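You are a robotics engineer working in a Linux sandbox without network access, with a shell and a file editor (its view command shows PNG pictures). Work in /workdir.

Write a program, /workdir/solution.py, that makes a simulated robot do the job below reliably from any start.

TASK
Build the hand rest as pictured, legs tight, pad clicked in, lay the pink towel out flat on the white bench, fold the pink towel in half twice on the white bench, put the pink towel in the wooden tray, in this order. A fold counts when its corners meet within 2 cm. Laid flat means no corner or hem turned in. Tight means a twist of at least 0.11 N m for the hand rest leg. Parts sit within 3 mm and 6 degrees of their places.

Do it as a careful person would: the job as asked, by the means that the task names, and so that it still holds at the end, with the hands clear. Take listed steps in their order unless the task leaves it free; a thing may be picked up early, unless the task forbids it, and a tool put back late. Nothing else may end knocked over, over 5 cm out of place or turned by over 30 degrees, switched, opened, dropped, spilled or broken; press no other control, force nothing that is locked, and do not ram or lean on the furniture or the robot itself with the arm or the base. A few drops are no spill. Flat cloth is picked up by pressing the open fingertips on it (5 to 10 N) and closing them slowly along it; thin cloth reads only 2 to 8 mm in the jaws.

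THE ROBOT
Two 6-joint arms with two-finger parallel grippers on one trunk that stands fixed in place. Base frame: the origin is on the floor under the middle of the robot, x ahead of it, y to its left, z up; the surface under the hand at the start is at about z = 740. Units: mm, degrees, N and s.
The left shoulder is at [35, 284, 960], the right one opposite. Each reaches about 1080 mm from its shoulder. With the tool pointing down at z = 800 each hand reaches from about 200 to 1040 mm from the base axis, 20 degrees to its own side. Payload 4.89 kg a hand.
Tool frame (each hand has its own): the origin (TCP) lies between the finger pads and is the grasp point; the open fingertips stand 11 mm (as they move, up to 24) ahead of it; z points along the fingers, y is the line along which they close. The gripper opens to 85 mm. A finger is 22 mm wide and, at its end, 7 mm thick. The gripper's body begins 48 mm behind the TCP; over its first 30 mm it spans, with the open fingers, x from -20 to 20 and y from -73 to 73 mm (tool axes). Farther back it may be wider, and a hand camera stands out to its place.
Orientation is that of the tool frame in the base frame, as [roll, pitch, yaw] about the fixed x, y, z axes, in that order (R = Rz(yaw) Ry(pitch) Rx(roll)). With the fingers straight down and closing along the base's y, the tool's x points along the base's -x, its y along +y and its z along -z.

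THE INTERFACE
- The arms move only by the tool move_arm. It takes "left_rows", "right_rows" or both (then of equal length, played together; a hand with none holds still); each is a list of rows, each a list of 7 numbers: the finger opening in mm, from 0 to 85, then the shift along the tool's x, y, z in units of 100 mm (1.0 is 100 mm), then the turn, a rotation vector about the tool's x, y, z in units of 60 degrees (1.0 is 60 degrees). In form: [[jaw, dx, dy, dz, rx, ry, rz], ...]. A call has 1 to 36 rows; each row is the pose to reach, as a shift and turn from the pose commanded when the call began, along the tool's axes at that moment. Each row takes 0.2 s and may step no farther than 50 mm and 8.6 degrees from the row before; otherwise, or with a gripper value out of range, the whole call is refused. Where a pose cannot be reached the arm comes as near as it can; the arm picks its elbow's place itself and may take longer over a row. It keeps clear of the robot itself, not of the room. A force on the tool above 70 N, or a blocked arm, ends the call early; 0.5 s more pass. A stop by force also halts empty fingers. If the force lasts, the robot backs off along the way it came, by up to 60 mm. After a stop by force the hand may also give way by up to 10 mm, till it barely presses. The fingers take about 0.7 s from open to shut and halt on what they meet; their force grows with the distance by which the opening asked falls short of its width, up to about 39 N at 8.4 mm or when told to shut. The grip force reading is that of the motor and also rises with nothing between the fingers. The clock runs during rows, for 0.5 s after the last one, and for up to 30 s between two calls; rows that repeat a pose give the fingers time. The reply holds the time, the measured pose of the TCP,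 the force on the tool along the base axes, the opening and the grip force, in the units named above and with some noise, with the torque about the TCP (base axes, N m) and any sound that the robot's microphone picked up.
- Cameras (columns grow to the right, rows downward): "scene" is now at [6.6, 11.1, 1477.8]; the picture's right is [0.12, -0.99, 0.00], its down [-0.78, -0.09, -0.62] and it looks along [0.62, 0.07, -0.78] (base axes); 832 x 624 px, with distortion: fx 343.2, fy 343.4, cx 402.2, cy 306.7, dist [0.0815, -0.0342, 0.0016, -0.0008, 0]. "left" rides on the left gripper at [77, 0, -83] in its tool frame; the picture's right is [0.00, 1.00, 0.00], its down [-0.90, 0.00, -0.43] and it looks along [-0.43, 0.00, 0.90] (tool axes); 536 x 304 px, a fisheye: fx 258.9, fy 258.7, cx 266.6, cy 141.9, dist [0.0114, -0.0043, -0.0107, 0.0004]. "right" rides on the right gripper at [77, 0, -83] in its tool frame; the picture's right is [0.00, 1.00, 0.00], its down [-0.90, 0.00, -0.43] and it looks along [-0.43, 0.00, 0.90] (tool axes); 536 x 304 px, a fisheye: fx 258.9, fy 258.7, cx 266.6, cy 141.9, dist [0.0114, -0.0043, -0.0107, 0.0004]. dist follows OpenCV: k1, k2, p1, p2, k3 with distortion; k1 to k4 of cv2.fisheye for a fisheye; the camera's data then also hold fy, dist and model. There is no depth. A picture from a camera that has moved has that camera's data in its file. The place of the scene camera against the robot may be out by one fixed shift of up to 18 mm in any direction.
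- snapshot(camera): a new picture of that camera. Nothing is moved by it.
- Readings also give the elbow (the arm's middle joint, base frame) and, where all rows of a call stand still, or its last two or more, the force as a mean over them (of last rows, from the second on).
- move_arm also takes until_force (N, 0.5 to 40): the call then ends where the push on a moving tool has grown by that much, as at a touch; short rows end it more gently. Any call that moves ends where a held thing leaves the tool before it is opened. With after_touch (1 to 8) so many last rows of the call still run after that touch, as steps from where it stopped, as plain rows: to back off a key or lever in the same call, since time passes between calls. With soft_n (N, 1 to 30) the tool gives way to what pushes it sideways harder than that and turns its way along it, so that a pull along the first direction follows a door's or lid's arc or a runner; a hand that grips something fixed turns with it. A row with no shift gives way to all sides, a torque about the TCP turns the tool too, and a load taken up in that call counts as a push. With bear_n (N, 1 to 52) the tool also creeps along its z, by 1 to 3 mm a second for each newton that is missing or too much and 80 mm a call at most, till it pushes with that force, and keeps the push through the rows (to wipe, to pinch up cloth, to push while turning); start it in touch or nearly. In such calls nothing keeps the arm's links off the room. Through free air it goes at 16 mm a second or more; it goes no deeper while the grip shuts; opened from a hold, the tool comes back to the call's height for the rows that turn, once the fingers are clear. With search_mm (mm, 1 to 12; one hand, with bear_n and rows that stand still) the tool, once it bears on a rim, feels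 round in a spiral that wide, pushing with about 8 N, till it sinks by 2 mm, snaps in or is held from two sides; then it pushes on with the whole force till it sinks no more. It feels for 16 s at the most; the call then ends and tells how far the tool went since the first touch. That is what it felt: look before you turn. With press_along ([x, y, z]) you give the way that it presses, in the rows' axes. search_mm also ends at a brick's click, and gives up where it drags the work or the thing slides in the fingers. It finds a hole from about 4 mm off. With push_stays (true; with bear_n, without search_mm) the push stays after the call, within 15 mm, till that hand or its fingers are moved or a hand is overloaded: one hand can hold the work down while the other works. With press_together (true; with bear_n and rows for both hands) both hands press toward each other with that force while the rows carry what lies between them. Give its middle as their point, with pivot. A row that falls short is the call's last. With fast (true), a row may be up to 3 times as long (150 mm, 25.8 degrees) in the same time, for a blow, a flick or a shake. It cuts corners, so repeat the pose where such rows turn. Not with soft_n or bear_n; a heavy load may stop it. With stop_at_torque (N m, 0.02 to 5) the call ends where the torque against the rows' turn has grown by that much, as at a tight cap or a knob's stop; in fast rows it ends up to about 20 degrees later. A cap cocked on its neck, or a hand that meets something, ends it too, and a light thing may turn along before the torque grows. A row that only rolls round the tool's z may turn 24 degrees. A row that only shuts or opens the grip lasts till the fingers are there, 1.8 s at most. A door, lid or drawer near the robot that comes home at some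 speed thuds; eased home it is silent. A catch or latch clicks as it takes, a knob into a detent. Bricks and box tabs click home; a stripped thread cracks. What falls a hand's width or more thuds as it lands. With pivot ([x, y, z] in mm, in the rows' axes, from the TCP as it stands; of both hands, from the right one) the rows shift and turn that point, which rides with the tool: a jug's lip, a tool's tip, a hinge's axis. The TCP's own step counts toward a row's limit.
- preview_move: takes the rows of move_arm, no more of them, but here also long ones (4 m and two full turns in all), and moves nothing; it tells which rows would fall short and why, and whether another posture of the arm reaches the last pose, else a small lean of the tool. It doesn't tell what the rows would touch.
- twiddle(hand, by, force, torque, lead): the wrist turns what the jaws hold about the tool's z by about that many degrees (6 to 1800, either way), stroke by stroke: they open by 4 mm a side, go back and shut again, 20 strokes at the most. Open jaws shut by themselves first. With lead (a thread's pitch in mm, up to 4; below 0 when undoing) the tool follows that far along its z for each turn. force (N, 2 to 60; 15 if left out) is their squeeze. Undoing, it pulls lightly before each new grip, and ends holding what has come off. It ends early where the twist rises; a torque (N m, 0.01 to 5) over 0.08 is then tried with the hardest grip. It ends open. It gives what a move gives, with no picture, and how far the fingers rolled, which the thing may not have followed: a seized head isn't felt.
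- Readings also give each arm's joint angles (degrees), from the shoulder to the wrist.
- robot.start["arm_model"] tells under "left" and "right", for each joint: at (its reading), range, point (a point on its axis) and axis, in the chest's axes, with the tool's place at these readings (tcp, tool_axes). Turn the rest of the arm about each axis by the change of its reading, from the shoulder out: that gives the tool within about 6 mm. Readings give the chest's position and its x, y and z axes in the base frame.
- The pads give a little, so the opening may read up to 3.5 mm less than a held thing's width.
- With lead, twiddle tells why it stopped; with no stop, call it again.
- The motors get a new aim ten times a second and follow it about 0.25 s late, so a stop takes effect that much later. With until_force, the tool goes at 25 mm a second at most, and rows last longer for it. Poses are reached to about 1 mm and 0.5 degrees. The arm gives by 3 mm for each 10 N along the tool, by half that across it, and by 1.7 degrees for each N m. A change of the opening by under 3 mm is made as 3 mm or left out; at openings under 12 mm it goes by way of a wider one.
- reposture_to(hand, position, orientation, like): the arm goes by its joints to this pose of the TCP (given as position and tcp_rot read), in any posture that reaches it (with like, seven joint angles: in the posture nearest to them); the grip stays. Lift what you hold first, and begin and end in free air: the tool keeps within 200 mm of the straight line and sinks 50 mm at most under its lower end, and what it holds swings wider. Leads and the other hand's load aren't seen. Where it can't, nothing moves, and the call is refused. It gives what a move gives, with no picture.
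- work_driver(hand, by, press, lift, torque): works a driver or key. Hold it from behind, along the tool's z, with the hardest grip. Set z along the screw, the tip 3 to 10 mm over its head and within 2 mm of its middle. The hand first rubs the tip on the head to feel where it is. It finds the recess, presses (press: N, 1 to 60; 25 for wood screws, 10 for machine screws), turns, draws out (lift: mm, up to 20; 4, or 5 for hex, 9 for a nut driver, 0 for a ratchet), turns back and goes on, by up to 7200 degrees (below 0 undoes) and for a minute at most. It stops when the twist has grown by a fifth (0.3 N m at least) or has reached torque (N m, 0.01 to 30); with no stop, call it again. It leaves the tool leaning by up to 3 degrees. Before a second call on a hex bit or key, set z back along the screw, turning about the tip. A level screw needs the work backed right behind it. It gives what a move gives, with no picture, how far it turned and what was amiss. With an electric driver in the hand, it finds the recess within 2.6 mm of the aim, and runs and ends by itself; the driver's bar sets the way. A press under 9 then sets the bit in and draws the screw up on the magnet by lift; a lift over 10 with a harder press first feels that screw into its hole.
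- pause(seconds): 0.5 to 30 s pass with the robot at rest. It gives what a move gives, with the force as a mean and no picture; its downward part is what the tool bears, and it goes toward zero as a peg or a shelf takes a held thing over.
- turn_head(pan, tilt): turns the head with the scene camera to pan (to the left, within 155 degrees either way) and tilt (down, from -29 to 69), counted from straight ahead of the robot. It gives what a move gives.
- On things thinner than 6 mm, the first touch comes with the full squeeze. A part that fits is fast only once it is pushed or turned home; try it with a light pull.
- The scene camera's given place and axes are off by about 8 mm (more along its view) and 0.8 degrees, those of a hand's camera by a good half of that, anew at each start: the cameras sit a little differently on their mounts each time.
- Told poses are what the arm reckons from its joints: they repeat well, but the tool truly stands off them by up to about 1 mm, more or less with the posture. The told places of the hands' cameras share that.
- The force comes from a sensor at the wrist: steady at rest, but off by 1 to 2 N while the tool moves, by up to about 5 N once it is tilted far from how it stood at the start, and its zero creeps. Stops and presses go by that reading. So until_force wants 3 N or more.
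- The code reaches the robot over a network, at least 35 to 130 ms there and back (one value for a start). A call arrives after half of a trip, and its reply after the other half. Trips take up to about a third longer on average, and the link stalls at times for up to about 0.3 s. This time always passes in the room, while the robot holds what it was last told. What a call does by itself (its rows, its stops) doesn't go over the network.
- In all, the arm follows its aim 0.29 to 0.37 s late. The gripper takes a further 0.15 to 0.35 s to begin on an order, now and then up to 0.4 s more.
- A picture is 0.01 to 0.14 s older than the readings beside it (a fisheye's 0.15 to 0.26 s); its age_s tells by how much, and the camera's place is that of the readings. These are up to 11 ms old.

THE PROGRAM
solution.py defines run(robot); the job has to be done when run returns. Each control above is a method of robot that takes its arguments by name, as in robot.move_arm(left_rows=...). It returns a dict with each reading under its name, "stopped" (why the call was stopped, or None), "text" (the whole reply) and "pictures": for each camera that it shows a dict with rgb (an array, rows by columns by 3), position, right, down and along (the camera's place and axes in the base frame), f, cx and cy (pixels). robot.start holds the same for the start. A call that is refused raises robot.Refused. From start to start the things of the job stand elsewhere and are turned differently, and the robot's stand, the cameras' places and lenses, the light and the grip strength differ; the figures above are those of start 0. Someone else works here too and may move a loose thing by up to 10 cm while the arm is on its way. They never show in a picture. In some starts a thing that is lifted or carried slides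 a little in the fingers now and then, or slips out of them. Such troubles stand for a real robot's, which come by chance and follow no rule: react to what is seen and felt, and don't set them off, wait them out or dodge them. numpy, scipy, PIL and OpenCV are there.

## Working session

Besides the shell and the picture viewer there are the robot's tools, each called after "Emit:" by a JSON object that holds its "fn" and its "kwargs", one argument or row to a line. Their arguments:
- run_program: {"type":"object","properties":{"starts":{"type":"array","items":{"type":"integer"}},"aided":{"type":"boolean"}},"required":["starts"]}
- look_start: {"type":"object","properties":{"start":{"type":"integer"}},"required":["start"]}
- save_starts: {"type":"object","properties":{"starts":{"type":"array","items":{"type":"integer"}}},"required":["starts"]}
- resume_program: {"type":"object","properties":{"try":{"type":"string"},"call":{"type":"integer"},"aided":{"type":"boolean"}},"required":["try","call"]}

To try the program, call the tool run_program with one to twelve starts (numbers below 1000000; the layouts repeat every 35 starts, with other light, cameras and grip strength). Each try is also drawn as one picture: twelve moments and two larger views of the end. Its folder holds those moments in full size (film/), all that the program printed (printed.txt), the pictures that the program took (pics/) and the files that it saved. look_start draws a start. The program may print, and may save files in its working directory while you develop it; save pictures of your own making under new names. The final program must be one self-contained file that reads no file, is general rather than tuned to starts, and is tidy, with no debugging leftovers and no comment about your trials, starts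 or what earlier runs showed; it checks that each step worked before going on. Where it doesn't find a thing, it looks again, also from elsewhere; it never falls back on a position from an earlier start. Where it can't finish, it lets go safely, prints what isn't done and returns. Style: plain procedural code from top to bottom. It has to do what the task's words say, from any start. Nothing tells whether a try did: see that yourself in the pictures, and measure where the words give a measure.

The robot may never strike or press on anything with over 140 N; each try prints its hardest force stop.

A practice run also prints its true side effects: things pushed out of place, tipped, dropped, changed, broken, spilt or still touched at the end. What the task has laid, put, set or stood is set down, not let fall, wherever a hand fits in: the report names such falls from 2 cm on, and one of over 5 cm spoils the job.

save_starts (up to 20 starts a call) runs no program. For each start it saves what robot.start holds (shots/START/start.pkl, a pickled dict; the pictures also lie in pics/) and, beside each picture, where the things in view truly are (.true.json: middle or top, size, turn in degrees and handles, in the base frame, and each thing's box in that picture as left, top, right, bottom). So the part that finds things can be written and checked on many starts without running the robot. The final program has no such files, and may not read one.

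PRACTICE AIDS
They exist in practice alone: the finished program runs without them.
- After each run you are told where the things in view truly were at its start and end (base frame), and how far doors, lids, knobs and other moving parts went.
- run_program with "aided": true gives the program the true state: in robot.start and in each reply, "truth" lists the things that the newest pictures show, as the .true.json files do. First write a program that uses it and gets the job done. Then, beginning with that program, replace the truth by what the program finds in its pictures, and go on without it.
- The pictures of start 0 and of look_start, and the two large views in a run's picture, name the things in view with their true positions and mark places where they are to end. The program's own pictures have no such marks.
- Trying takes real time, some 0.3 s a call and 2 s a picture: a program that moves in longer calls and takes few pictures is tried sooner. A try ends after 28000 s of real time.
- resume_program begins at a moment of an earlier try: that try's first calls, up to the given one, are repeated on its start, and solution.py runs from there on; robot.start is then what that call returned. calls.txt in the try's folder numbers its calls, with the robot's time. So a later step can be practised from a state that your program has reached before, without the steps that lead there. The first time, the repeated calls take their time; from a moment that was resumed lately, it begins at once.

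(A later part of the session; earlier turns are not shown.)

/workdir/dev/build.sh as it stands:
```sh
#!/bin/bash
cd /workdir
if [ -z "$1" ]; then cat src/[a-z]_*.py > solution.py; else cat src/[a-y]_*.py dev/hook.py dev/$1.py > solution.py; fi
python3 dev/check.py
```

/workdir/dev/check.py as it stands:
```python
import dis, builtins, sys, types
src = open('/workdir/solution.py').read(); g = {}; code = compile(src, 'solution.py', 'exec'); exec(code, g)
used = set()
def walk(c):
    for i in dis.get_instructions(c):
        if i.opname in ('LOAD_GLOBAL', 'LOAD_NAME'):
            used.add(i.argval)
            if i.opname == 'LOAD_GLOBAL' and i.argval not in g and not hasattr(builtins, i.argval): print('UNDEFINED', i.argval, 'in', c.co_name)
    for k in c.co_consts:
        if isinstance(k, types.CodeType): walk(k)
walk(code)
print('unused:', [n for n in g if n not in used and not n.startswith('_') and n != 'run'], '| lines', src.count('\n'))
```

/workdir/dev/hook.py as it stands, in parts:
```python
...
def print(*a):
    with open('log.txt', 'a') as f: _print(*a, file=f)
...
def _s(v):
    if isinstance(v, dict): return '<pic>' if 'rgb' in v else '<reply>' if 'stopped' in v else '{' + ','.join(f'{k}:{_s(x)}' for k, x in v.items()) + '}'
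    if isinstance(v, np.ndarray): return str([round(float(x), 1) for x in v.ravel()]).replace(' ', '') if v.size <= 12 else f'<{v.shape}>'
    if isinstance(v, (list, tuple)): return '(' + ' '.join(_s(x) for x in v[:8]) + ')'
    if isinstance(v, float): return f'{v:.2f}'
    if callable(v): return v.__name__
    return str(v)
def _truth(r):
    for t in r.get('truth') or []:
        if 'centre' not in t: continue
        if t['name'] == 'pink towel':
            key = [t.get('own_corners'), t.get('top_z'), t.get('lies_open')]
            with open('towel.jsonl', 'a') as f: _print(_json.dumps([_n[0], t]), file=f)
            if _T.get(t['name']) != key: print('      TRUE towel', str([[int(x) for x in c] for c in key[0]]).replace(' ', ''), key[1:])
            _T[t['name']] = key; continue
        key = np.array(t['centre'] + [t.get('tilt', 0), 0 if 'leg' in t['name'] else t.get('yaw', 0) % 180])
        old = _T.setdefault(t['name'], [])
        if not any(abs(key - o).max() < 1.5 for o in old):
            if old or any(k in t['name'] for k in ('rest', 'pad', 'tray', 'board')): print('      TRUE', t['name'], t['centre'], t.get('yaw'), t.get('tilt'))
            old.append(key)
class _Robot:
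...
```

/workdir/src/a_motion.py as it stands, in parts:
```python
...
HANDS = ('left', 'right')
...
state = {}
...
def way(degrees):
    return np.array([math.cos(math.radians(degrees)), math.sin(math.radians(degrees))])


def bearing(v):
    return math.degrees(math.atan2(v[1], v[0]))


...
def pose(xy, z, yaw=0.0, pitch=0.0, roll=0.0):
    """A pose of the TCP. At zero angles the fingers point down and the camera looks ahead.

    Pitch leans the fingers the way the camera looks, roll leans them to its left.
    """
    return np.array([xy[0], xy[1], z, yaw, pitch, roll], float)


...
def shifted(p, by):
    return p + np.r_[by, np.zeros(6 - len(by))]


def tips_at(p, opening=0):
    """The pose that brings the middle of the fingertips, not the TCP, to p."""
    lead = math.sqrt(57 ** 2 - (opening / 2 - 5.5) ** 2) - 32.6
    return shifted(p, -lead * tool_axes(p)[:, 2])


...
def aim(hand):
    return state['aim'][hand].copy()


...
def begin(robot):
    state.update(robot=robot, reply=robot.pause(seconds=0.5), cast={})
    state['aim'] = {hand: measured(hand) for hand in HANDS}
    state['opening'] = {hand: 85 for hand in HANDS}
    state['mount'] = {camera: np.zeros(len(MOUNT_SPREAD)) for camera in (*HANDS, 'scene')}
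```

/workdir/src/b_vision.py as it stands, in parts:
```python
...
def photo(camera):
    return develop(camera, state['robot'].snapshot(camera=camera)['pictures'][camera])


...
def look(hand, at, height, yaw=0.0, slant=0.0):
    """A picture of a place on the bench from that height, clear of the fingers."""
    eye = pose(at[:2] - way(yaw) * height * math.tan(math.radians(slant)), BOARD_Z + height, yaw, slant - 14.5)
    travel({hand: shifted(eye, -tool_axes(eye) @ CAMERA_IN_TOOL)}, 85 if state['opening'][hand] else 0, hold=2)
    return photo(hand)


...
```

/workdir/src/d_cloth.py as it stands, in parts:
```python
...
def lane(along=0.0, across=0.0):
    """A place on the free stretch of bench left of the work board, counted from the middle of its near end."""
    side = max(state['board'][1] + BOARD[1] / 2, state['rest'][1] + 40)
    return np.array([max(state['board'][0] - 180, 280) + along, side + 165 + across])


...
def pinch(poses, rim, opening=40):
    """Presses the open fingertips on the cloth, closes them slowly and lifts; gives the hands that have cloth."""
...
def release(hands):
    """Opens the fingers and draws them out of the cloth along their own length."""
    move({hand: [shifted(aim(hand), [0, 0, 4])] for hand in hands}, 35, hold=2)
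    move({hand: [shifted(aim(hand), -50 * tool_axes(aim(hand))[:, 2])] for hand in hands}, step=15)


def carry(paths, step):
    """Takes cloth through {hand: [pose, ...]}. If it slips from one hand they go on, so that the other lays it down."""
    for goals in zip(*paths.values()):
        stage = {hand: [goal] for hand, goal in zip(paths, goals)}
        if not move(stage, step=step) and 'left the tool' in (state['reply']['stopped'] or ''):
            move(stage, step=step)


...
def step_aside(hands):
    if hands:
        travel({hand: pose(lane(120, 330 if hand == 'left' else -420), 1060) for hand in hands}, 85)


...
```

```bash
cd /workdir; cat > dev/R <<'E'
#!/bin/bash
for r in /workdir/runs/$1_start*; do echo "## ${r##*start} spans: $(grep -h '^ *hold_up' $r/log.txt | awk '{printf "%d ", $NF}')"; grep -h "RESULT\|blocked\|fell short\|left the\|Error" $r/log.txt | sed "s/RESULT //; s/'//g; s/, spine.*}//" | cut -c1-190; done
E
bash dev/R 017
```

```text
## 10 spans: 451 342 238 346 
variant {first: 5, second: 3, across: 42 (28, 45, 35)
attempts 4
flat 1.0 749.0
fold1 top-bottom [-1.0,6.0,6.0] [-2.0,6.0,5.0] 0.51
fold2 spread 25 [[-5,-8,0],[2,14,0],[14,-6,0],[-10,0,5]] 0.26 776.0
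carry28 spread 28 [[-2,-12,0],[10,-1,0],[0,16,2],[-8,-2,8]] 0.25 777.0
carry45 spread 25 [[-7,-11,0],[12,1,1],[4,12,4],[-9,-1,10]] 0.24 783.0
tray35 spread 43 [[-10,-14,0],[4,-7,0],[-8,-1,15],[14,21,23]] 0.24 787.0
## 105 spans: 306 349 
variant {first: 0, second: 0, across: two (45, 25, 8)
attempts 2
flat 1.0 748.0
fold1 top-bottom [5.0,1.0,10.0] [1.0,0.0,6.0] 0.5
fold2 spread 29 [[-9,7,0],[-4,-14,0],[16,-6,0],[-3,12,14]] 0.28 766.0
carry45 spread 26 [[-9,8,0],[12,-4,0],[-7,-14,2],[4,10,16]] 0.26 775.0
carry25 spread 23 [[10,5,0],[-6,-11,4],[-9,5,9],[6,1,22]] 0.26 775.0
tray8 spread 26 [[3,15,0],[-6,-10,6],[-6,-2,13],[9,-4,23]] 0.27 783.0
## 107 spans: 451 234 245 
variant {first: 0, second: 0, across: 25 (28, 45, 35)
attempts 3
flat 1.0 752.0
fold1 top-bottom [1.0,5.0,7.0] [0.0,1.0,16.0] 0.51
fold2 spread 23 [[13,8,0],[-3,-2,7],[-7,-4,13],[-3,-3,19]] 0.27 769.0
carry28 spread 20 [[11,9,0],[-6,-2,8],[-7,0,14],[1,-7,19]] 0.26 778.0
carry45 spread 19 [[9,8,0],[-6,-3,8],[-8,-1,14],[6,-3,19]] 0.26 779.0
tray35 spread 18 [[1,6,0],[-4,-1,8],[-7,-1,14],[10,-4,19]] 0.25 787.0
## 109 spans: 173 325 212 
variant {first: 0, second: 0, across: 42 (45, 25, 8)
    raise RuntimeError(trouble)
RuntimeError: the towel offers no hold
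## 111 spans: 432 246 
variant {first: 5, second: 0, across: two (28, 45, 35)
attempts 2
flat 1.0 748.0
fold1 top-bottom [2.0,8.0,5.0] [0.0,-1.0,6.0] 0.5
fold2 spread 30 [[11,-11,0],[-4,-5,2],[1,17,12],[-7,0,14]] 0.28 768.0
carry28 spread 26 [[12,-2,0],[-6,-3,3],[8,10,11],[-14,-6,14]] 0.27 772.0
carry45 spread 25 [[10,-6,0],[-8,-6,3],[8,12,12],[-10,-1,15]] 0.25 780.0
tray35 spread 28 [[-4,-4,0],[-6,-4,6],[-6,-5,18],[16,13,20]] 0.23 786.0
## 112 spans: 308 219 344 217 451 243 
variant {first: 5, second: 0, across: 25 (45, 25, 8)
attempts 6
flat 1.0 750.0
fold1 top-bottom [2.0,6.0,8.0] [1.0,1.0,11.0] 0.52
fold2 spread 19 [[10,1,0],[-4,-5,6],[-8,0,11],[2,5,20]] 0.26 774.0
carry45 spread 21 [[6,1,0],[-8,-9,6],[-8,3,9],[9,4,19]] 0.26 776.0
carry25 spread 19 [[6,10,0],[-5,-6,7],[-8,-3,13],[8,-1,20]] 0.26 779.0
tray8 spread 21 [[1,13,0],[-3,-3,8],[-8,-6,12],[9,-4,20]] 0.26 788.0
## 116 spans: 0 400 236 
variant {first: 5, second: 0, across: 42 (28, 45, 35)
attempts 3
flat 1.0 748.0
fold1 top-bottom [-2.0,8.0,5.0] [-4.0,3.0,7.0] 0.52
fold2 spread 37 [[16,9,0],[-8,5,0],[2,3,16],[-10,-18,22]] 0.26 778.0
carry28 spread 32 [[14,-2,0],[-7,14,7],[2,7,16],[-10,-18,19]] 0.26 777.0
carry45 spread 31 [[3,9,0],[-7,11,4],[7,-1,12],[-2,-20,16]] 0.25 775.0
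tray35 spread 38 [[-6,6,0],[-9,12,5],[15,6,12],[0,-25,12]] 0.25 785.0
## 123 spans: 415 451 240 
variant {first: 0, second: 3, across: two (45, 25, 8)
attempts 3
flat 1.0 751.0
fold1 top-bottom [5.0,8.0,13.0] [0.0,4.0,10.0] 0.51
fold2 spread 377 [[-190,-4,0],[187,-2,4],[-185,4,13],[187,2,14]] 0.51 768.0
carry45 spread 102 [[-46,21,0],[40,-28,1],[-39,30,6],[46,-24,8]] 0.25 785.0
carry25 spread 128 [[-42,38,0],[38,-42,2],[-46,46,8],[48,-42,13]] 0.29 778.0
tray8 spread 195 [[-36,-64,0],[-32,-99,1],[27,79,8],[40,83,17]] 0.33 802.0
## 124 spans: 443 346 
variant {first: 0, second: 3, across: 25 (28, 45, 35)
attempts 2
flat 0.99 753.0
fold1 top-bottom [8.0,6.0,18.0] [5.0,3.0,7.0] 0.5
fold2 spread 41 [[-22,2,0],[19,4,0],[6,-10,3],[-2,4,25]] 0.28 771.0
carry28 spread 37 [[-22,2,0],[15,4,0],[5,-10,4],[2,3,27]] 0.27 771.0
carry45 spread 34 [[-22,4,0],[12,4,0],[2,-10,4],[8,3,27]] 0.26 780.0
tray35 spread 36 [[-20,2,0],[3,2,0],[3,-10,5],[15,7,27]] 0.25 785.0
## 128 spans: 446 247 
variant {first: 0, second: 3, across: 42 (45, 25, 8)
attempts 2
flat 1.0 748.0
fold1 top-bottom [-4.0,9.0,5.0] [-2.0,9.0,4.0] 0.52
fold2 spread 33 [[-6,-4,0],[19,4,2],[-12,-7,7],[-1,7,10]] 0.25 775.0
carry45 spread 26 [[12,7,0],[-10,-8,3],[6,8,8],[-8,-8,12]] 0.25 778.0
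carry25 spread 28 [[8,4,0],[-9,-7,4],[11,12,6],[-9,-8,14]] 0.25 776.0
tray8 spread 33 [[-5,-11,0],[14,16,6],[-5,0,6],[-4,-5,15]] 0.25 786.0
## 3 spans: 294 193 331 349 
variant {first: 5, second: 3, across: two (28, 45, 35)
attempts 4
flat 1.0 752.0
fold1 top-bottom [0.0,2.0,5.0] [-2.0,3.0,5.0] 0.52
fold2 spread 43 [[-4,-2,0],[26,4,1],[-16,-4,4],[-8,1,10]] 0.26 770.0
carry28 spread 35 [[-5,-2,0],[21,2,0],[-14,-2,4],[-2,1,12]] 0.27 770.0
carry45 spread 38 [[-7,-4,0],[-14,-2,3],[23,5,3],[-2,1,13]] 0.27 770.0
tray35 spread 19 [[-8,-3,0],[10,1,3],[-9,-3,8],[7,5,22]] 0.27 779.0
## 5 spans: 410 245 
variant {first: 5, second: 3, across: 25 (45, 25, 8)
attempts 2
flat 1.0 749.0
fold1 top-bottom [-1.0,8.0,5.0] [-2.0,4.0,11.0] 0.51
fold2 spread 32 [[20,-2,0],[-6,-6,0],[-12,-5,5],[-1,13,6]] 0.26 776.0
carry45 spread 35 [[21,-11,0],[-8,-4,1],[-12,1,12],[-1,14,17]] 0.25 779.0
carry25 spread 24 [[14,2,0],[-5,-9,0],[-9,-5,9],[0,11,10]] 0.25 777.0
tray8 spread 36 [[5,-16,0],[-6,-2,12],[-7,-2,25],[8,20,27]] 0.26 781.0
```

```bash
cd /workdir; for r in runs/007_start*; do echo "# ${r##*start} $(cat $r/printed.txt $r/log.txt 2>/dev/null | grep -h 'variant\|ERR' | sed 's/\.0//g; s/, /,/g' | tr '\n' ' ')"; done; cat runs/007_start20/printed.txt runs/007_start20/log.txt 2>/dev/null | sed -n '/ERR1/,/ERR2/p' | sed 's/\.0//g' | cut -c1-170
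```

```text
# 11 variant (40,8,30) (64,38,30,0.4) 90 
# 13 variant (40,8,30) (64,38,0,0.4) 90 
# 15 variant (40,15,30) (50,30,30,0.4) 90 ERR1 [[17,-3,29],[6,3,10]] ERR2 [[0,0,0],[9,-1,10],[21,-274,9],[15,-277,-1]] ERR3 [[0,0,0],[9,21,5],[-31,-90,-1],[7,-122,-1]] 
# 19 variant (40,15,0) (50,30,30,0.5) 0 ERR1 [[12,-2,12],[12,5,9]] ERR2 [[0,0,0],[11,-2,11],[16,-68,42],[6,-88,27]] ERR3 [[0,0,0],[-15,44,0],[-21,50,1],[-31,39,24]] 
# 20 variant (30,12,0) (50,20,30,0.5) 90 ERR1 [[8,1,12],[5,5,14]] ERR2 [[0,0,0],[6,2,9],[9,5,13],[7,-71,48]] ERR3 [[0,0,0],[-10,4,12],[-3,13,10],[-50,-44,10]] 
# 24 variant (40,8,0) (64,38,30,0.5) 0 ERR1 [[11,2,13],[4,4,15]] ERR2 [[0,0,0],[11,1,13],[13,-91,39],[29,-132,34]] ERR3 [[0,0,0],[11,25,0],[2,-22,48],[14,-60,21]] 
# 25 variant (30,12,30) (50,20,30,0.4) 0 ERR1 [[90,24,23],[151,83,6]] ERR2 [[0,0,0],[92,20,15],[99,50,17],[151,-131,13]] ERR3 [[0,0,0],[63,-13,6],[72,10,0],[113,-105,6]] 
# 3 variant (40,15,0) (50,30,0,0.5) 0 ERR1 [[15,-8,8],[22,8,22]] ERR2 [[4,61,21],[20,71,25],[15,10,16],[0,0,0]] ERR3 [[-35,-55,2],[-15,-73,21],[-15,2,2],[0,0,0]] 
# 4 variant (30,12,0) (50,20,0,0.5) 90 
# 5 variant (40,8,0) (64,38,0,0.5) 0 ERR1 [[14,2,9],[5,5,14]] ERR2 [[-13,80,21],[1,87,30],[6,5,14],[0,0,0]] ERR3 [[-15,31,26],[1,36,42],[6,-46,6],[0,0,0]] 
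# 6 variant (40,15,30) (50,30,0,0.4) 90 ERR1 [[14,-8,8],[17,0,8]] ERR2 [[-3,78,21],[11,66,32],[15,-2,8],[0,0,0]] ERR3 [[-77,45,21],[-63,34,33],[-46,-20,0],[0,0,0]] 
# 8 variant (30,12,30) (50,20,0,0.4) 0 ERR1 [[45,-2,7],[192,70,5]] ERR2 [[86,94,27],[162,15,54],[198,49,5],[0,0,0]] ERR3 [[22,81,41],[80,-4,27],[122,32,28],[0,0,0]] 
ERR1 [[8, 1, 12], [5, 5, 14]]
pinch t 93.4 real 643 [520.6, -111.6, 769.5] [179.7, -0.1, 178.1] F [-0.6, 1.6, 6.5] T [02, 03, 0] w 8.5 34.6 []
mid t 95.8 real 665 [524.6, -6.4, 841.2] [179.9, -0.2, 178.1] F [-0.3, 0.3, -0.2] T [-07, -05, -01] w 8.1 34.3 []
   TRUE pink towel [523, 20, 767]    [[435, 126, 745], [443, 127, 757], [451, -44, 806], [453, -48, 783]] 0.31 836 {}
land t 98.3 real 694 [529.3, 90.8, 784.3] [-149.8, 0.9, 178.2] F [-0.5, -2.2, -0.3] T [0.1, -06, -01] w 7.8 32.5 []
   TRUE pink towel [525, 53, 754]    [[434, 126, 744], [441, 127, 755], [445, 76, 791], [442, 53, 785]] 0.27 795 {}
   TRUE pink towel [525, 56, 754]    [[434, 126, 744], [440, 128, 753], [445, 131, 761], [441, 57, 791]] 0.27 793 {}
FOLD2
   TRUE pink towel [525, 56, 753]    [[434, 126, 743], [440, 128, 752], [443, 131, 756], [441, 55, 791]] 0.27 791 {}
ERR2 [[0, 0, 0], [6, 2, 9], [9, 5, 13], [7, -71, 48]]
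```

```bash
cd /workdir; for s in 107 116 105 124; do echo "## $s"; bash dev/L 017_start$s 150 | sed -n '/RESULT fold1/,/RESULT fold2/p' | grep -v "match_block\|^fit\|unmoved\|until_force\|rectangle\|fold_\|RESULT\|lay_d" | sed 's/TRUE towel //' | head -10; done; echo; bash dev/L 017_start123 190 | sed -n '/RESULT fold1/,/RESULT fold2/p' | grep -v TRUE
```

```text
## 107
[[719,260,759],[397,263,750],[395,257,743],[720,259,743]] [773.0, 0.45]
#135 t276 {'bear_n': 6} l [557.4,213.9,771.7] F[1.3,-0.3,6.7] w8.5 
[[708,264,759],[406,265,750],[405,260,743],[709,263,743]] [810.0, 0.4]
pinch ({left:[557.2,214.0,773.0,88.9,0.0,0.0]}  50) -> (left)
[[574,283,815],[541,259,804],[551,263,799],[553,268,803]] [990.0, 0.07]
[[367,251,812],[317,253,818],[326,252,806],[334,258,809]] [993.0, 0.1]
[[361,250,776],[313,251,783],[321,251,771],[329,257,774]] [958.0, 0.1]
[[438,247,743],[385,253,755],[384,253,746],[391,255,745]] [905.0, 0.15]
[[439,266,743],[421,257,762],[417,256,756],[422,257,750]] [835.0, 0.23]
[[458,265,743],[443,254,762],[438,253,756],[442,255,751]] [777.0, 0.26]
## 116
[[445,223,748],[764,227,750],[769,224,744],[446,215,743]] [769.0, 0.46]
#134 t276 {'bear_n': 6} l [606.4,181.7,771.7] F[-0.5,0.0,5.5] w8.0 
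[[457,229,748],[753,235,750],[758,233,744],[457,221,743]] [806.0, 0.44]
pinch ({left:[606.3,182.0,773.0,90.0,0.0,0.0]}  50) -> (left)
[[574,240,817],[602,262,827],[590,262,814],[595,222,806]] [990.0, 0.1]
[[319,235,839],[361,250,832],[344,251,820],[341,217,817]] [987.0, 0.1]
[[322,237,804],[359,250,797],[344,249,785],[344,219,783]] [952.0, 0.1]
[[437,232,755],[470,232,743],[434,238,743],[421,211,753]] [899.0, 0.17]
[[469,230,754],[489,239,744],[462,236,743],[456,209,759]] [830.0, 0.23]
[[509,239,763],[521,245,745],[500,243,747],[496,219,769]] [778.0, 0.25]
## 105
[[368,150,744],[746,152,745],[747,152,751],[372,151,754]] [768.0, 0.5]
[[395,158,743],[723,160,744],[723,161,751],[400,158,754]] [770.0, 0.44]
#113 t224 {'bear_n': 6} l [558.0,146.9,772.2] F[0.0,-2.5,6.2] w8.5 r [560.7,37.7,770.8] F[-0.7,2.9,7.7] w10.8 
[[404,163,743],[711,160,745],[712,161,751],[409,163,754]] [805.0, 0.42]
pinch ({left:[558.0,147.8,772.2,91.1,-15.0,0.0],right:[560.1,35.6,771.8,91.1,19.0,0.0]}  50) -> (left right)
[[559,166,798],[564,148,797],[578,158,806],[547,171,811]] [987.0, 0.08]
[[322,145,801],[332,132,799],[342,137,805],[313,154,821]] [988.0, 0.09]
[[321,146,767],[330,133,765],[342,138,771],[313,155,787]] [953.0, 0.09]
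[[391,152,743],[401,131,743],[421,137,743],[398,159,752]] [899.0, 0.14]
[[410,154,743],[420,133,743],[441,140,743],[415,161,754]] [830.0, 0.23]
## 124
[[293,156,743],[630,158,746],[634,161,753],[303,162,761]] [766.0, 0.46]
#113 t236 {'bear_n': 6} l [471.2,116.4,770.1] F[1.9,0.3,5.9] w9.9 
[[295,157,743],[617,163,746],[622,166,753],[305,162,761]] [802.0, 0.43]
pinch ({left:[470.2,116.1,773.0,89.5,0.0,0.0]}  50) -> (left)
[[463,168,779],[477,165,807],[491,178,813],[445,171,804]] [985.0, 0.1]
[[241,154,784],[254,146,810],[274,153,812],[227,160,813]] [991.0, 0.1]
[[234,154,750],[248,147,776],[268,155,777],[222,161,780]] [956.0, 0.11]
[[266,164,743],[311,143,742],[338,151,743],[281,166,762]] [902.0, 0.18]
[[319,174,743],[341,161,755],[357,157,742],[335,172,780]] [833.0, 0.24]
[[334,170,743],[362,158,746],[375,172,743],[355,173,769]] [774.0, 0.27]

RESULT fold1 top-bottom [5.0,8.0,13.0] [0.0,4.0,10.0] 0.51
rectangle () -> ([558.0,-8.3,0.0] [387.3,142.5] 9.76)
towel_unmoved (left ) -> True
towel_unmoved (right ) -> False
pinch ({left:[561.0,46.4,772.2,90.0,-15.0,0.0],right:[561.0,-65.9,771.8,90.0,19.0,0.0]}  50) -> ()
fold_across () -> None
RESULT fold2 spread 377 [[-190,-4,0],[187,-2,4],[-185,4,13],[187,2,14]] 0.51 768.0
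```

```bash
cd /workdir; cat > dev/xlib.py <<'E'
def towel_unmoved(*a): return True
def tc():
    t = _json.loads(open('towel.jsonl').readlines()[-1])[1]; return np.array(t['own_corners']), t
def report(tag, a=0):
    C, t = tc(); D = np.linalg.norm(C[:, None, :2] - C[:, :2], axis=2); R = np.array([[*way(a), 0], [*way(a+90), 0], [0, 0, 1]])
    print('RESULT', tag, 'spread %.0f' % D.max(), _json.dumps(((C - np.r_[C[:, :2].mean(0), C[:, 2].min()]) @ R.T)[state['order']].round().astype(int).tolist()).replace(' ', ''), 'at', _s(C[:, :2].mean(0)), 'diag %.0f' % bearing(C[:, :2].mean(0) - t['centre'][:2]), t['lies_open'], t['top_z'])
def setup(robot):
    begin(_Robot(robot))
    for c in (*HANDS, 'scene'): state['cast'][c] = np.ones(3)
    T = state['robot'].snapshot(camera='scene')['truth']
    state['board'] = np.r_[[t for t in T if t['name'] == 'purple work board'][0]['centre'][:2], 0]
    state['rest'] = np.r_[state['board'][:2] + [45, 92], 0]
    tr = [t for t in T if t['name'] == 'wooden tray' and 'centre' in t]
    if tr: state['tray'] = np.r_[tr[0]['centre'][:2], tr[0]['yaw'] + 90]
def inspect(tag, a=0):
    C, t = tc(); look('left', np.array(t['centre'][:2]), 260, 90); report(tag, a)
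    look('left', tc()[0][:, :2].mean(0) + [25, -10], 130, 0, 35)
def ends():
    C, _ = tc(); o = np.lexsort((C[:, 2], C[:, 0] > C[:, 0].mean())); state['order'] = o[[0, 1, 3, 2]]
    print('RESULT fold1', _s(C[o[1]] - C[o[0]]), _s(C[o[3]] - C[o[2]]))
    return C[o[:2], :2].mean(0), C[o[2:], :2].mean(0)
def corner_carry(to, z, inset=34, w=44, lean=0, up=22):
    C, t = tc(); c = C[:, :2].mean(0); out = bearing(c - t['centre'][:2]) % 360
    if pinch({'left': tips_at(pose(c - inset * way(out - 8), 756, out - 90), w)}, None, w):
        d = to[2] + 146; end = to[:2] + 86 * way(d); hang = 185
        stages = [(hang + 50, hang + 50), (hang + 50, hang + 15), (hang - 30, hang - 28), (50, 80), (0, up)]
        path = [tips_at(pose(end - back * way(d), z + u, d - 90, 0, -lean)) for back, u in stages]
        carry({'left': [shifted(aim('left'), [*-60 * way(out), 70]), shifted(aim('left'), [*-130 * way(out), 200]), *path]}, 18)
        release(['left'])
E
cat dev/xlib.py > dev/x1.py; cat >> dev/x1.py <<'E'
def run(robot):
    setup(robot)
    near, far = ends(); a = bearing(far - near); u, v = way(a), way(a + 90)
    spots = {'left': (-20, -15), 'right': (-118, 19)}
    pinch({h: tips_at(pose(far - 20 * u + s * v, 752, a + 90, p), 40) for h, (s, p) in spots.items()}, None, 40)
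    def P(x, z, r, origin): return {h: tips_at(pose(origin + x * u + s * v, z, a + 90, p, r)) for h, (s, p) in spots.items()}
    def go(*pp): carry({h: [q[h] for q in pp] for h in spots}, 18)
    go(P(-70, 835, 0, far), P(-160, 880, -10, far), P(-240, 860, -25, far)); photo('left'); photo('scene')
    near = tc()[0][state['order'][:2], :2].mean(0)
    go(P(65, 800, -30, near), P(36, 768, -30, near)); photo('left')
    release(HANDS); step_aside(['right']); inspect('fold2')
    corner_carry(np.r_[lane(150, 30), 0], 740); inspect('carry')
    corner_carry(state['tray'], 746); C, t = tc(); look('left', state['tray'], 260, 0); report('tray', state['tray'][2])
E
bash dev/build.sh x1; grep -A8 "RESULT fold1" runs/017_start5/log.txt | grep until | cut -c1-60;  grep -B22 "RESULT fold1" runs/017_start5/log.txt | grep "snap\|bear" | cut -c1-60; sed -n '100,122p' runs/017_start5/calls.txt | tr '\n' ';'
```

```text
unused: ['survey', 'build_hand_rest', 'find_towel', 'lies_flat', 'spread_out', 'fold_lengthwise', 'fold_across', 'put_in_tray'] | lines 1014
      #110 t230 {'until_force': 5} l [510.4,113.6,773.6] F[-
      #88 snap left
      #89 snap right
      #91 t195 {'bear_n': 6} l [359.5,65.3,768.0] F[-0.4,-1.
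      #103 snap left
      #105 snap left
      #107 snap left
100 211.3 s move_arm;101 215.3 s move_arm;102 219.6 s move_arm;103 219.8 s snapshot;104 221.9 s move_arm;105 222.1 s snapshot;106 224.3 s move_arm;107 224.4 s snapshot;108 227.9 s move_arm;109 228.0 s snapshot;110 230.1 s move_arm;111 233.8 s move_arm;112 235.2 s move_arm;113 238.1 s move_arm;114 241.3 s move_arm;115 242.4 s move_arm;116 244.7 s move_arm;117 246.9 s move_arm;118 248.6 s move_arm;119 249.9 s move_arm;120 251.7 s move_arm;121 253.0 s move_arm;122 256.2 s move_arm;
```

```bash
cd /workdir; ls; ls dev src runs; wc -l src/*.py; cat dev/build.sh; cat dev/xlib.py; cat dev/x1.py
```

```text
dev
pics
runs
shots
solution.py
src
start0
w
dev:
L
R
build.sh
check.py
d1.py
d2.py
draw.py
e1.py
e2.py
e3.py
e4.py
e5.py
e6.py
ed.py
hook.py
lib0.py
lib1.py
logp.py
mock.py
mont.py
off.py
pick.py
r1.py
r2.py
seq.py
tl.py
vis0.py
which.py
x1.py
xlib.py

runs:
003_start0
004_start0
005_start1
005_start2
005_start3
006_start13
006_start3
006_start4
006_start5
006_start6
006_start8
007_start11
007_start13
007_start15
007_start19
007_start20
007_start24
007_start25
007_start3
007_start4
007_start5
007_start6
007_start8
008_start20
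009_start20
010_start20
011_start35
011_start37
011_start42
011_start45
011_start46
011_start53
011_start54
011_start56
011_start62
011_start67
012_start6
013_start103
013_start74
013_start76
013_start79
013_start80
013_start81
013_start87
013_start89
013_start95
013_start96
014_start103
014_start74
014_start76
014_start80
014_start81
014_start87
014_start89
014_start96
015_start105
015_start107
015_start109
015_start111
015_start112
015_start116
015_start123
015_start124
015_start128
015_start138
016_start1
016_start105
016_start107
016_start109
016_start111
016_start112
016_start116
016_start123
016_start124
016_start128
016_start138
016_start15
017_start10
017_start105
017_start107
017_start109
017_start111
017_start112
017_start116
017_start123
017_start124
017_start128
017_start3
017_start5

src:
a_motion.py
b_vision.py
c_rest.py
d_cloth.py
e_fold.py
  176 src/a_motion.py
  214 src/b_vision.py
  208 src/c_rest.py
  245 src/d_cloth.py
   77 src/e_fold.py
  920 total
#!/bin/bash
cd /workdir
if [ -z "$1" ]; then cat src/[a-z]_*.py > solution.py; else cat src/[a-y]_*.py dev/hook.py dev/$1.py > solution.py; fi
python3 dev/check.py
def towel_unmoved(*a): return True
def tc():
    t = _json.loads(open('towel.jsonl').readlines()[-1])[1]; return np.array(t['own_corners']), t
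def report(tag, a=0):
    C, t = tc(); D = np.linalg.norm(C[:, None, :2] - C[:, :2], axis=2); R = np.array([[*way(a), 0], [*way(a+90), 0], [0, 0, 1]])
    print('RESULT', tag, 'spread %.0f' % D.max(), _json.dumps(((C - np.r_[C[:, :2].mean(0), C[:, 2].min()]) @ R.T)[state['order']].round().astype(int).tolist()).replace(' ', ''), 'at', _s(C[:, :2].mean(0)), 'diag %.0f' % bearing(C[:, :2].mean(0) - t['centre'][:2]), t['lies_open'], t['top_z'])
def setup(robot):
    begin(_Robot(robot))
    for c in (*HANDS, 'scene'): state['cast'][c] = np.ones(3)
    T = state['robot'].snapshot(camera='scene')['truth']
    state['board'] = np.r_[[t for t in T if t['name'] == 'purple work board'][0]['centre'][:2], 0]
    state['rest'] = np.r_[state['board'][:2] + [45, 92], 0]
    tr = [t for t in T if t['name'] == 'wooden tray' and 'centre' in t]
    if tr: state['tray'] = np.r_[tr[0]['centre'][:2], tr[0]['yaw'] + 90]
def inspect(tag, a=0):
    C, t = tc(); look('left', np.array(t['centre'][:2]), 260, 90); report(tag, a)
    look('left', tc()[0][:, :2].mean(0) + [25, -10], 130, 0, 35)
def ends():
    C, _ = tc(); o = np.lexsort((C[:, 2], C[:, 0] > C[:, 0].mean())); state['order'] = o[[0, 1, 3, 2]]
    print('RESULT fold1', _s(C[o[1]] - C[o[0]]), _s(C[o[3]] - C[o[2]]))
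    return C[o[:2], :2].mean(0), C[o[2:], :2].mean(0)
def corner_carry(to, z, inset=34, w=44, lean=0, up=22):
    C, t = tc(); c = C[:, :2].mean(0); out = bearing(c - t['centre'][:2]) % 360
    if pinch({'left': tips_at(pose(c - inset * way(out - 8), 756, out - 90), w)}, None, w):
        d = to[2] + 146; end = to[:2] + 86 * way(d); hang = 185
        stages = [(hang + 50, hang + 50), (hang + 50, hang + 15), (hang - 30, hang - 28), (50, 80), (0, up)]
        path = [tips_at(pose(end - back * way(d), z + u, d - 90, 0, -lean)) for back, u in stages]
        carry({'left': [shifted(aim('left'), [*-60 * way(out), 70]), shifted(aim('left'), [*-130 * way(out), 200]), *path]}, 18)
        release(['left'])
def towel_unmoved(*a): return True
def tc():
    t = _json.loads(open('towel.jsonl').readlines()[-1])[1]; return np.array(t['own_corners']), t
def report(tag, a=0):
    C, t = tc(); D = np.linalg.norm(C[:, None, :2] - C[:, :2], axis=2); R = np.array([[*way(a), 0], [*way(a+90), 0], [0, 0, 1]])
    print('RESULT', tag, 'spread %.0f' % D.max(), _json.dumps(((C - np.r_[C[:, :2].mean(0), C[:, 2].min()]) @ R.T)[state['order']].round().astype(int).tolist()).replace(' ', ''), 'at', _s(C[:, :2].mean(0)), 'diag %.0f' % bearing(C[:, :2].mean(0) - t['centre'][:2]), t['lies_open'], t['top_z'])
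def setup(robot):
    begin(_Robot(robot))
    for c in (*HANDS, 'scene'): state['cast'][c] = np.ones(3)
    T = state['robot'].snapshot(camera='scene')['truth']
    state['board'] = np.r_[[t for t in T if t['name'] == 'purple work board'][0]['centre'][:2], 0]
    state['rest'] = np.r_[state['board'][:2] + [45, 92], 0]
    tr = [t for t in T if t['name'] == 'wooden tray' and 'centre' in t]
    if tr: state['tray'] = np.r_[tr[0]['centre'][:2], tr[0]['yaw'] + 90]
def inspect(tag, a=0):
    C, t = tc(); look('left', np.array(t['centre'][:2]), 260, 90); report(tag, a)
    look('left', tc()[0][:, :2].mean(0) + [25, -10], 130, 0, 35)
def ends():
    C, _ = tc(); o = np.lexsort((C[:, 2], C[:, 0] > C[:, 0].mean())); state['order'] = o[[0, 1, 3, 2]]
    print('RESULT fold1', _s(C[o[1]] - C[o[0]]), _s(C[o[3]] - C[o[2]]))
    return C[o[:2], :2].mean(0), C[o[2:], :2].mean(0)
def corner_carry(to, z, inset=34, w=44, lean=0, up=22):
    C, t = tc(); c = C[:, :2].mean(0); out = bearing(c - t['centre'][:2]) % 360
    if pinch({'left': tips_at(pose(c - inset * way(out - 8), 756, out - 90), w)}, None, w):
        d = to[2] + 146; end = to[:2] + 86 * way(d); hang = 185
        stages = [(hang + 50, hang + 50), (hang + 50, hang + 15), (hang - 30, hang - 28), (50, 80), (0, up)]
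        path = [tips_at(pose(end - back * way(d), z + u, d - 90, 0, -lean)) for back, u in stages]
        carry({'left': [shifted(aim('left'), [*-60 * way(out), 70]), shifted(aim('left'), [*-130 * way(out), 200]), *path]}, 18)
        release(['left'])
def run(robot):
    setup(robot)
    near, far = ends(); a = bearing(far - near); u, v = way(a), way(a + 90)
    spots = {'left': (-20, -15), 'right': (-118, 19)}
    pinch({h: tips_at(pose(far - 20 * u + s * v, 752, a + 90, p), 40) for h, (s, p) in spots.items()}, None, 40)
    def P(x, z, r, origin): return {h: tips_at(pose(origin + x * u + s * v, z, a + 90, p, r)) for h, (s, p) in spots.items()}
    def go(*pp): carry({h: [q[h] for q in pp] for h in spots}, 18)
    go(P(-70, 835, 0, far), P(-160, 880, -10, far), P(-240, 860, -25, far)); photo('left'); photo('scene')
    near = tc()[0][state['order'][:2], :2].mean(0)
    go(P(65, 800, -30, near), P(36, 768, -30, near)); photo('left')
    release(HANDS); step_aside(['right']); inspect('fold2')
    corner_carry(np.r_[lane(150, 30), 0], 740); inspect('carry')
    corner_carry(state['tray'], 746); C, t = tc(); look('left', state['tray'], 260, 0); report('tray', state['tray'][2])
```

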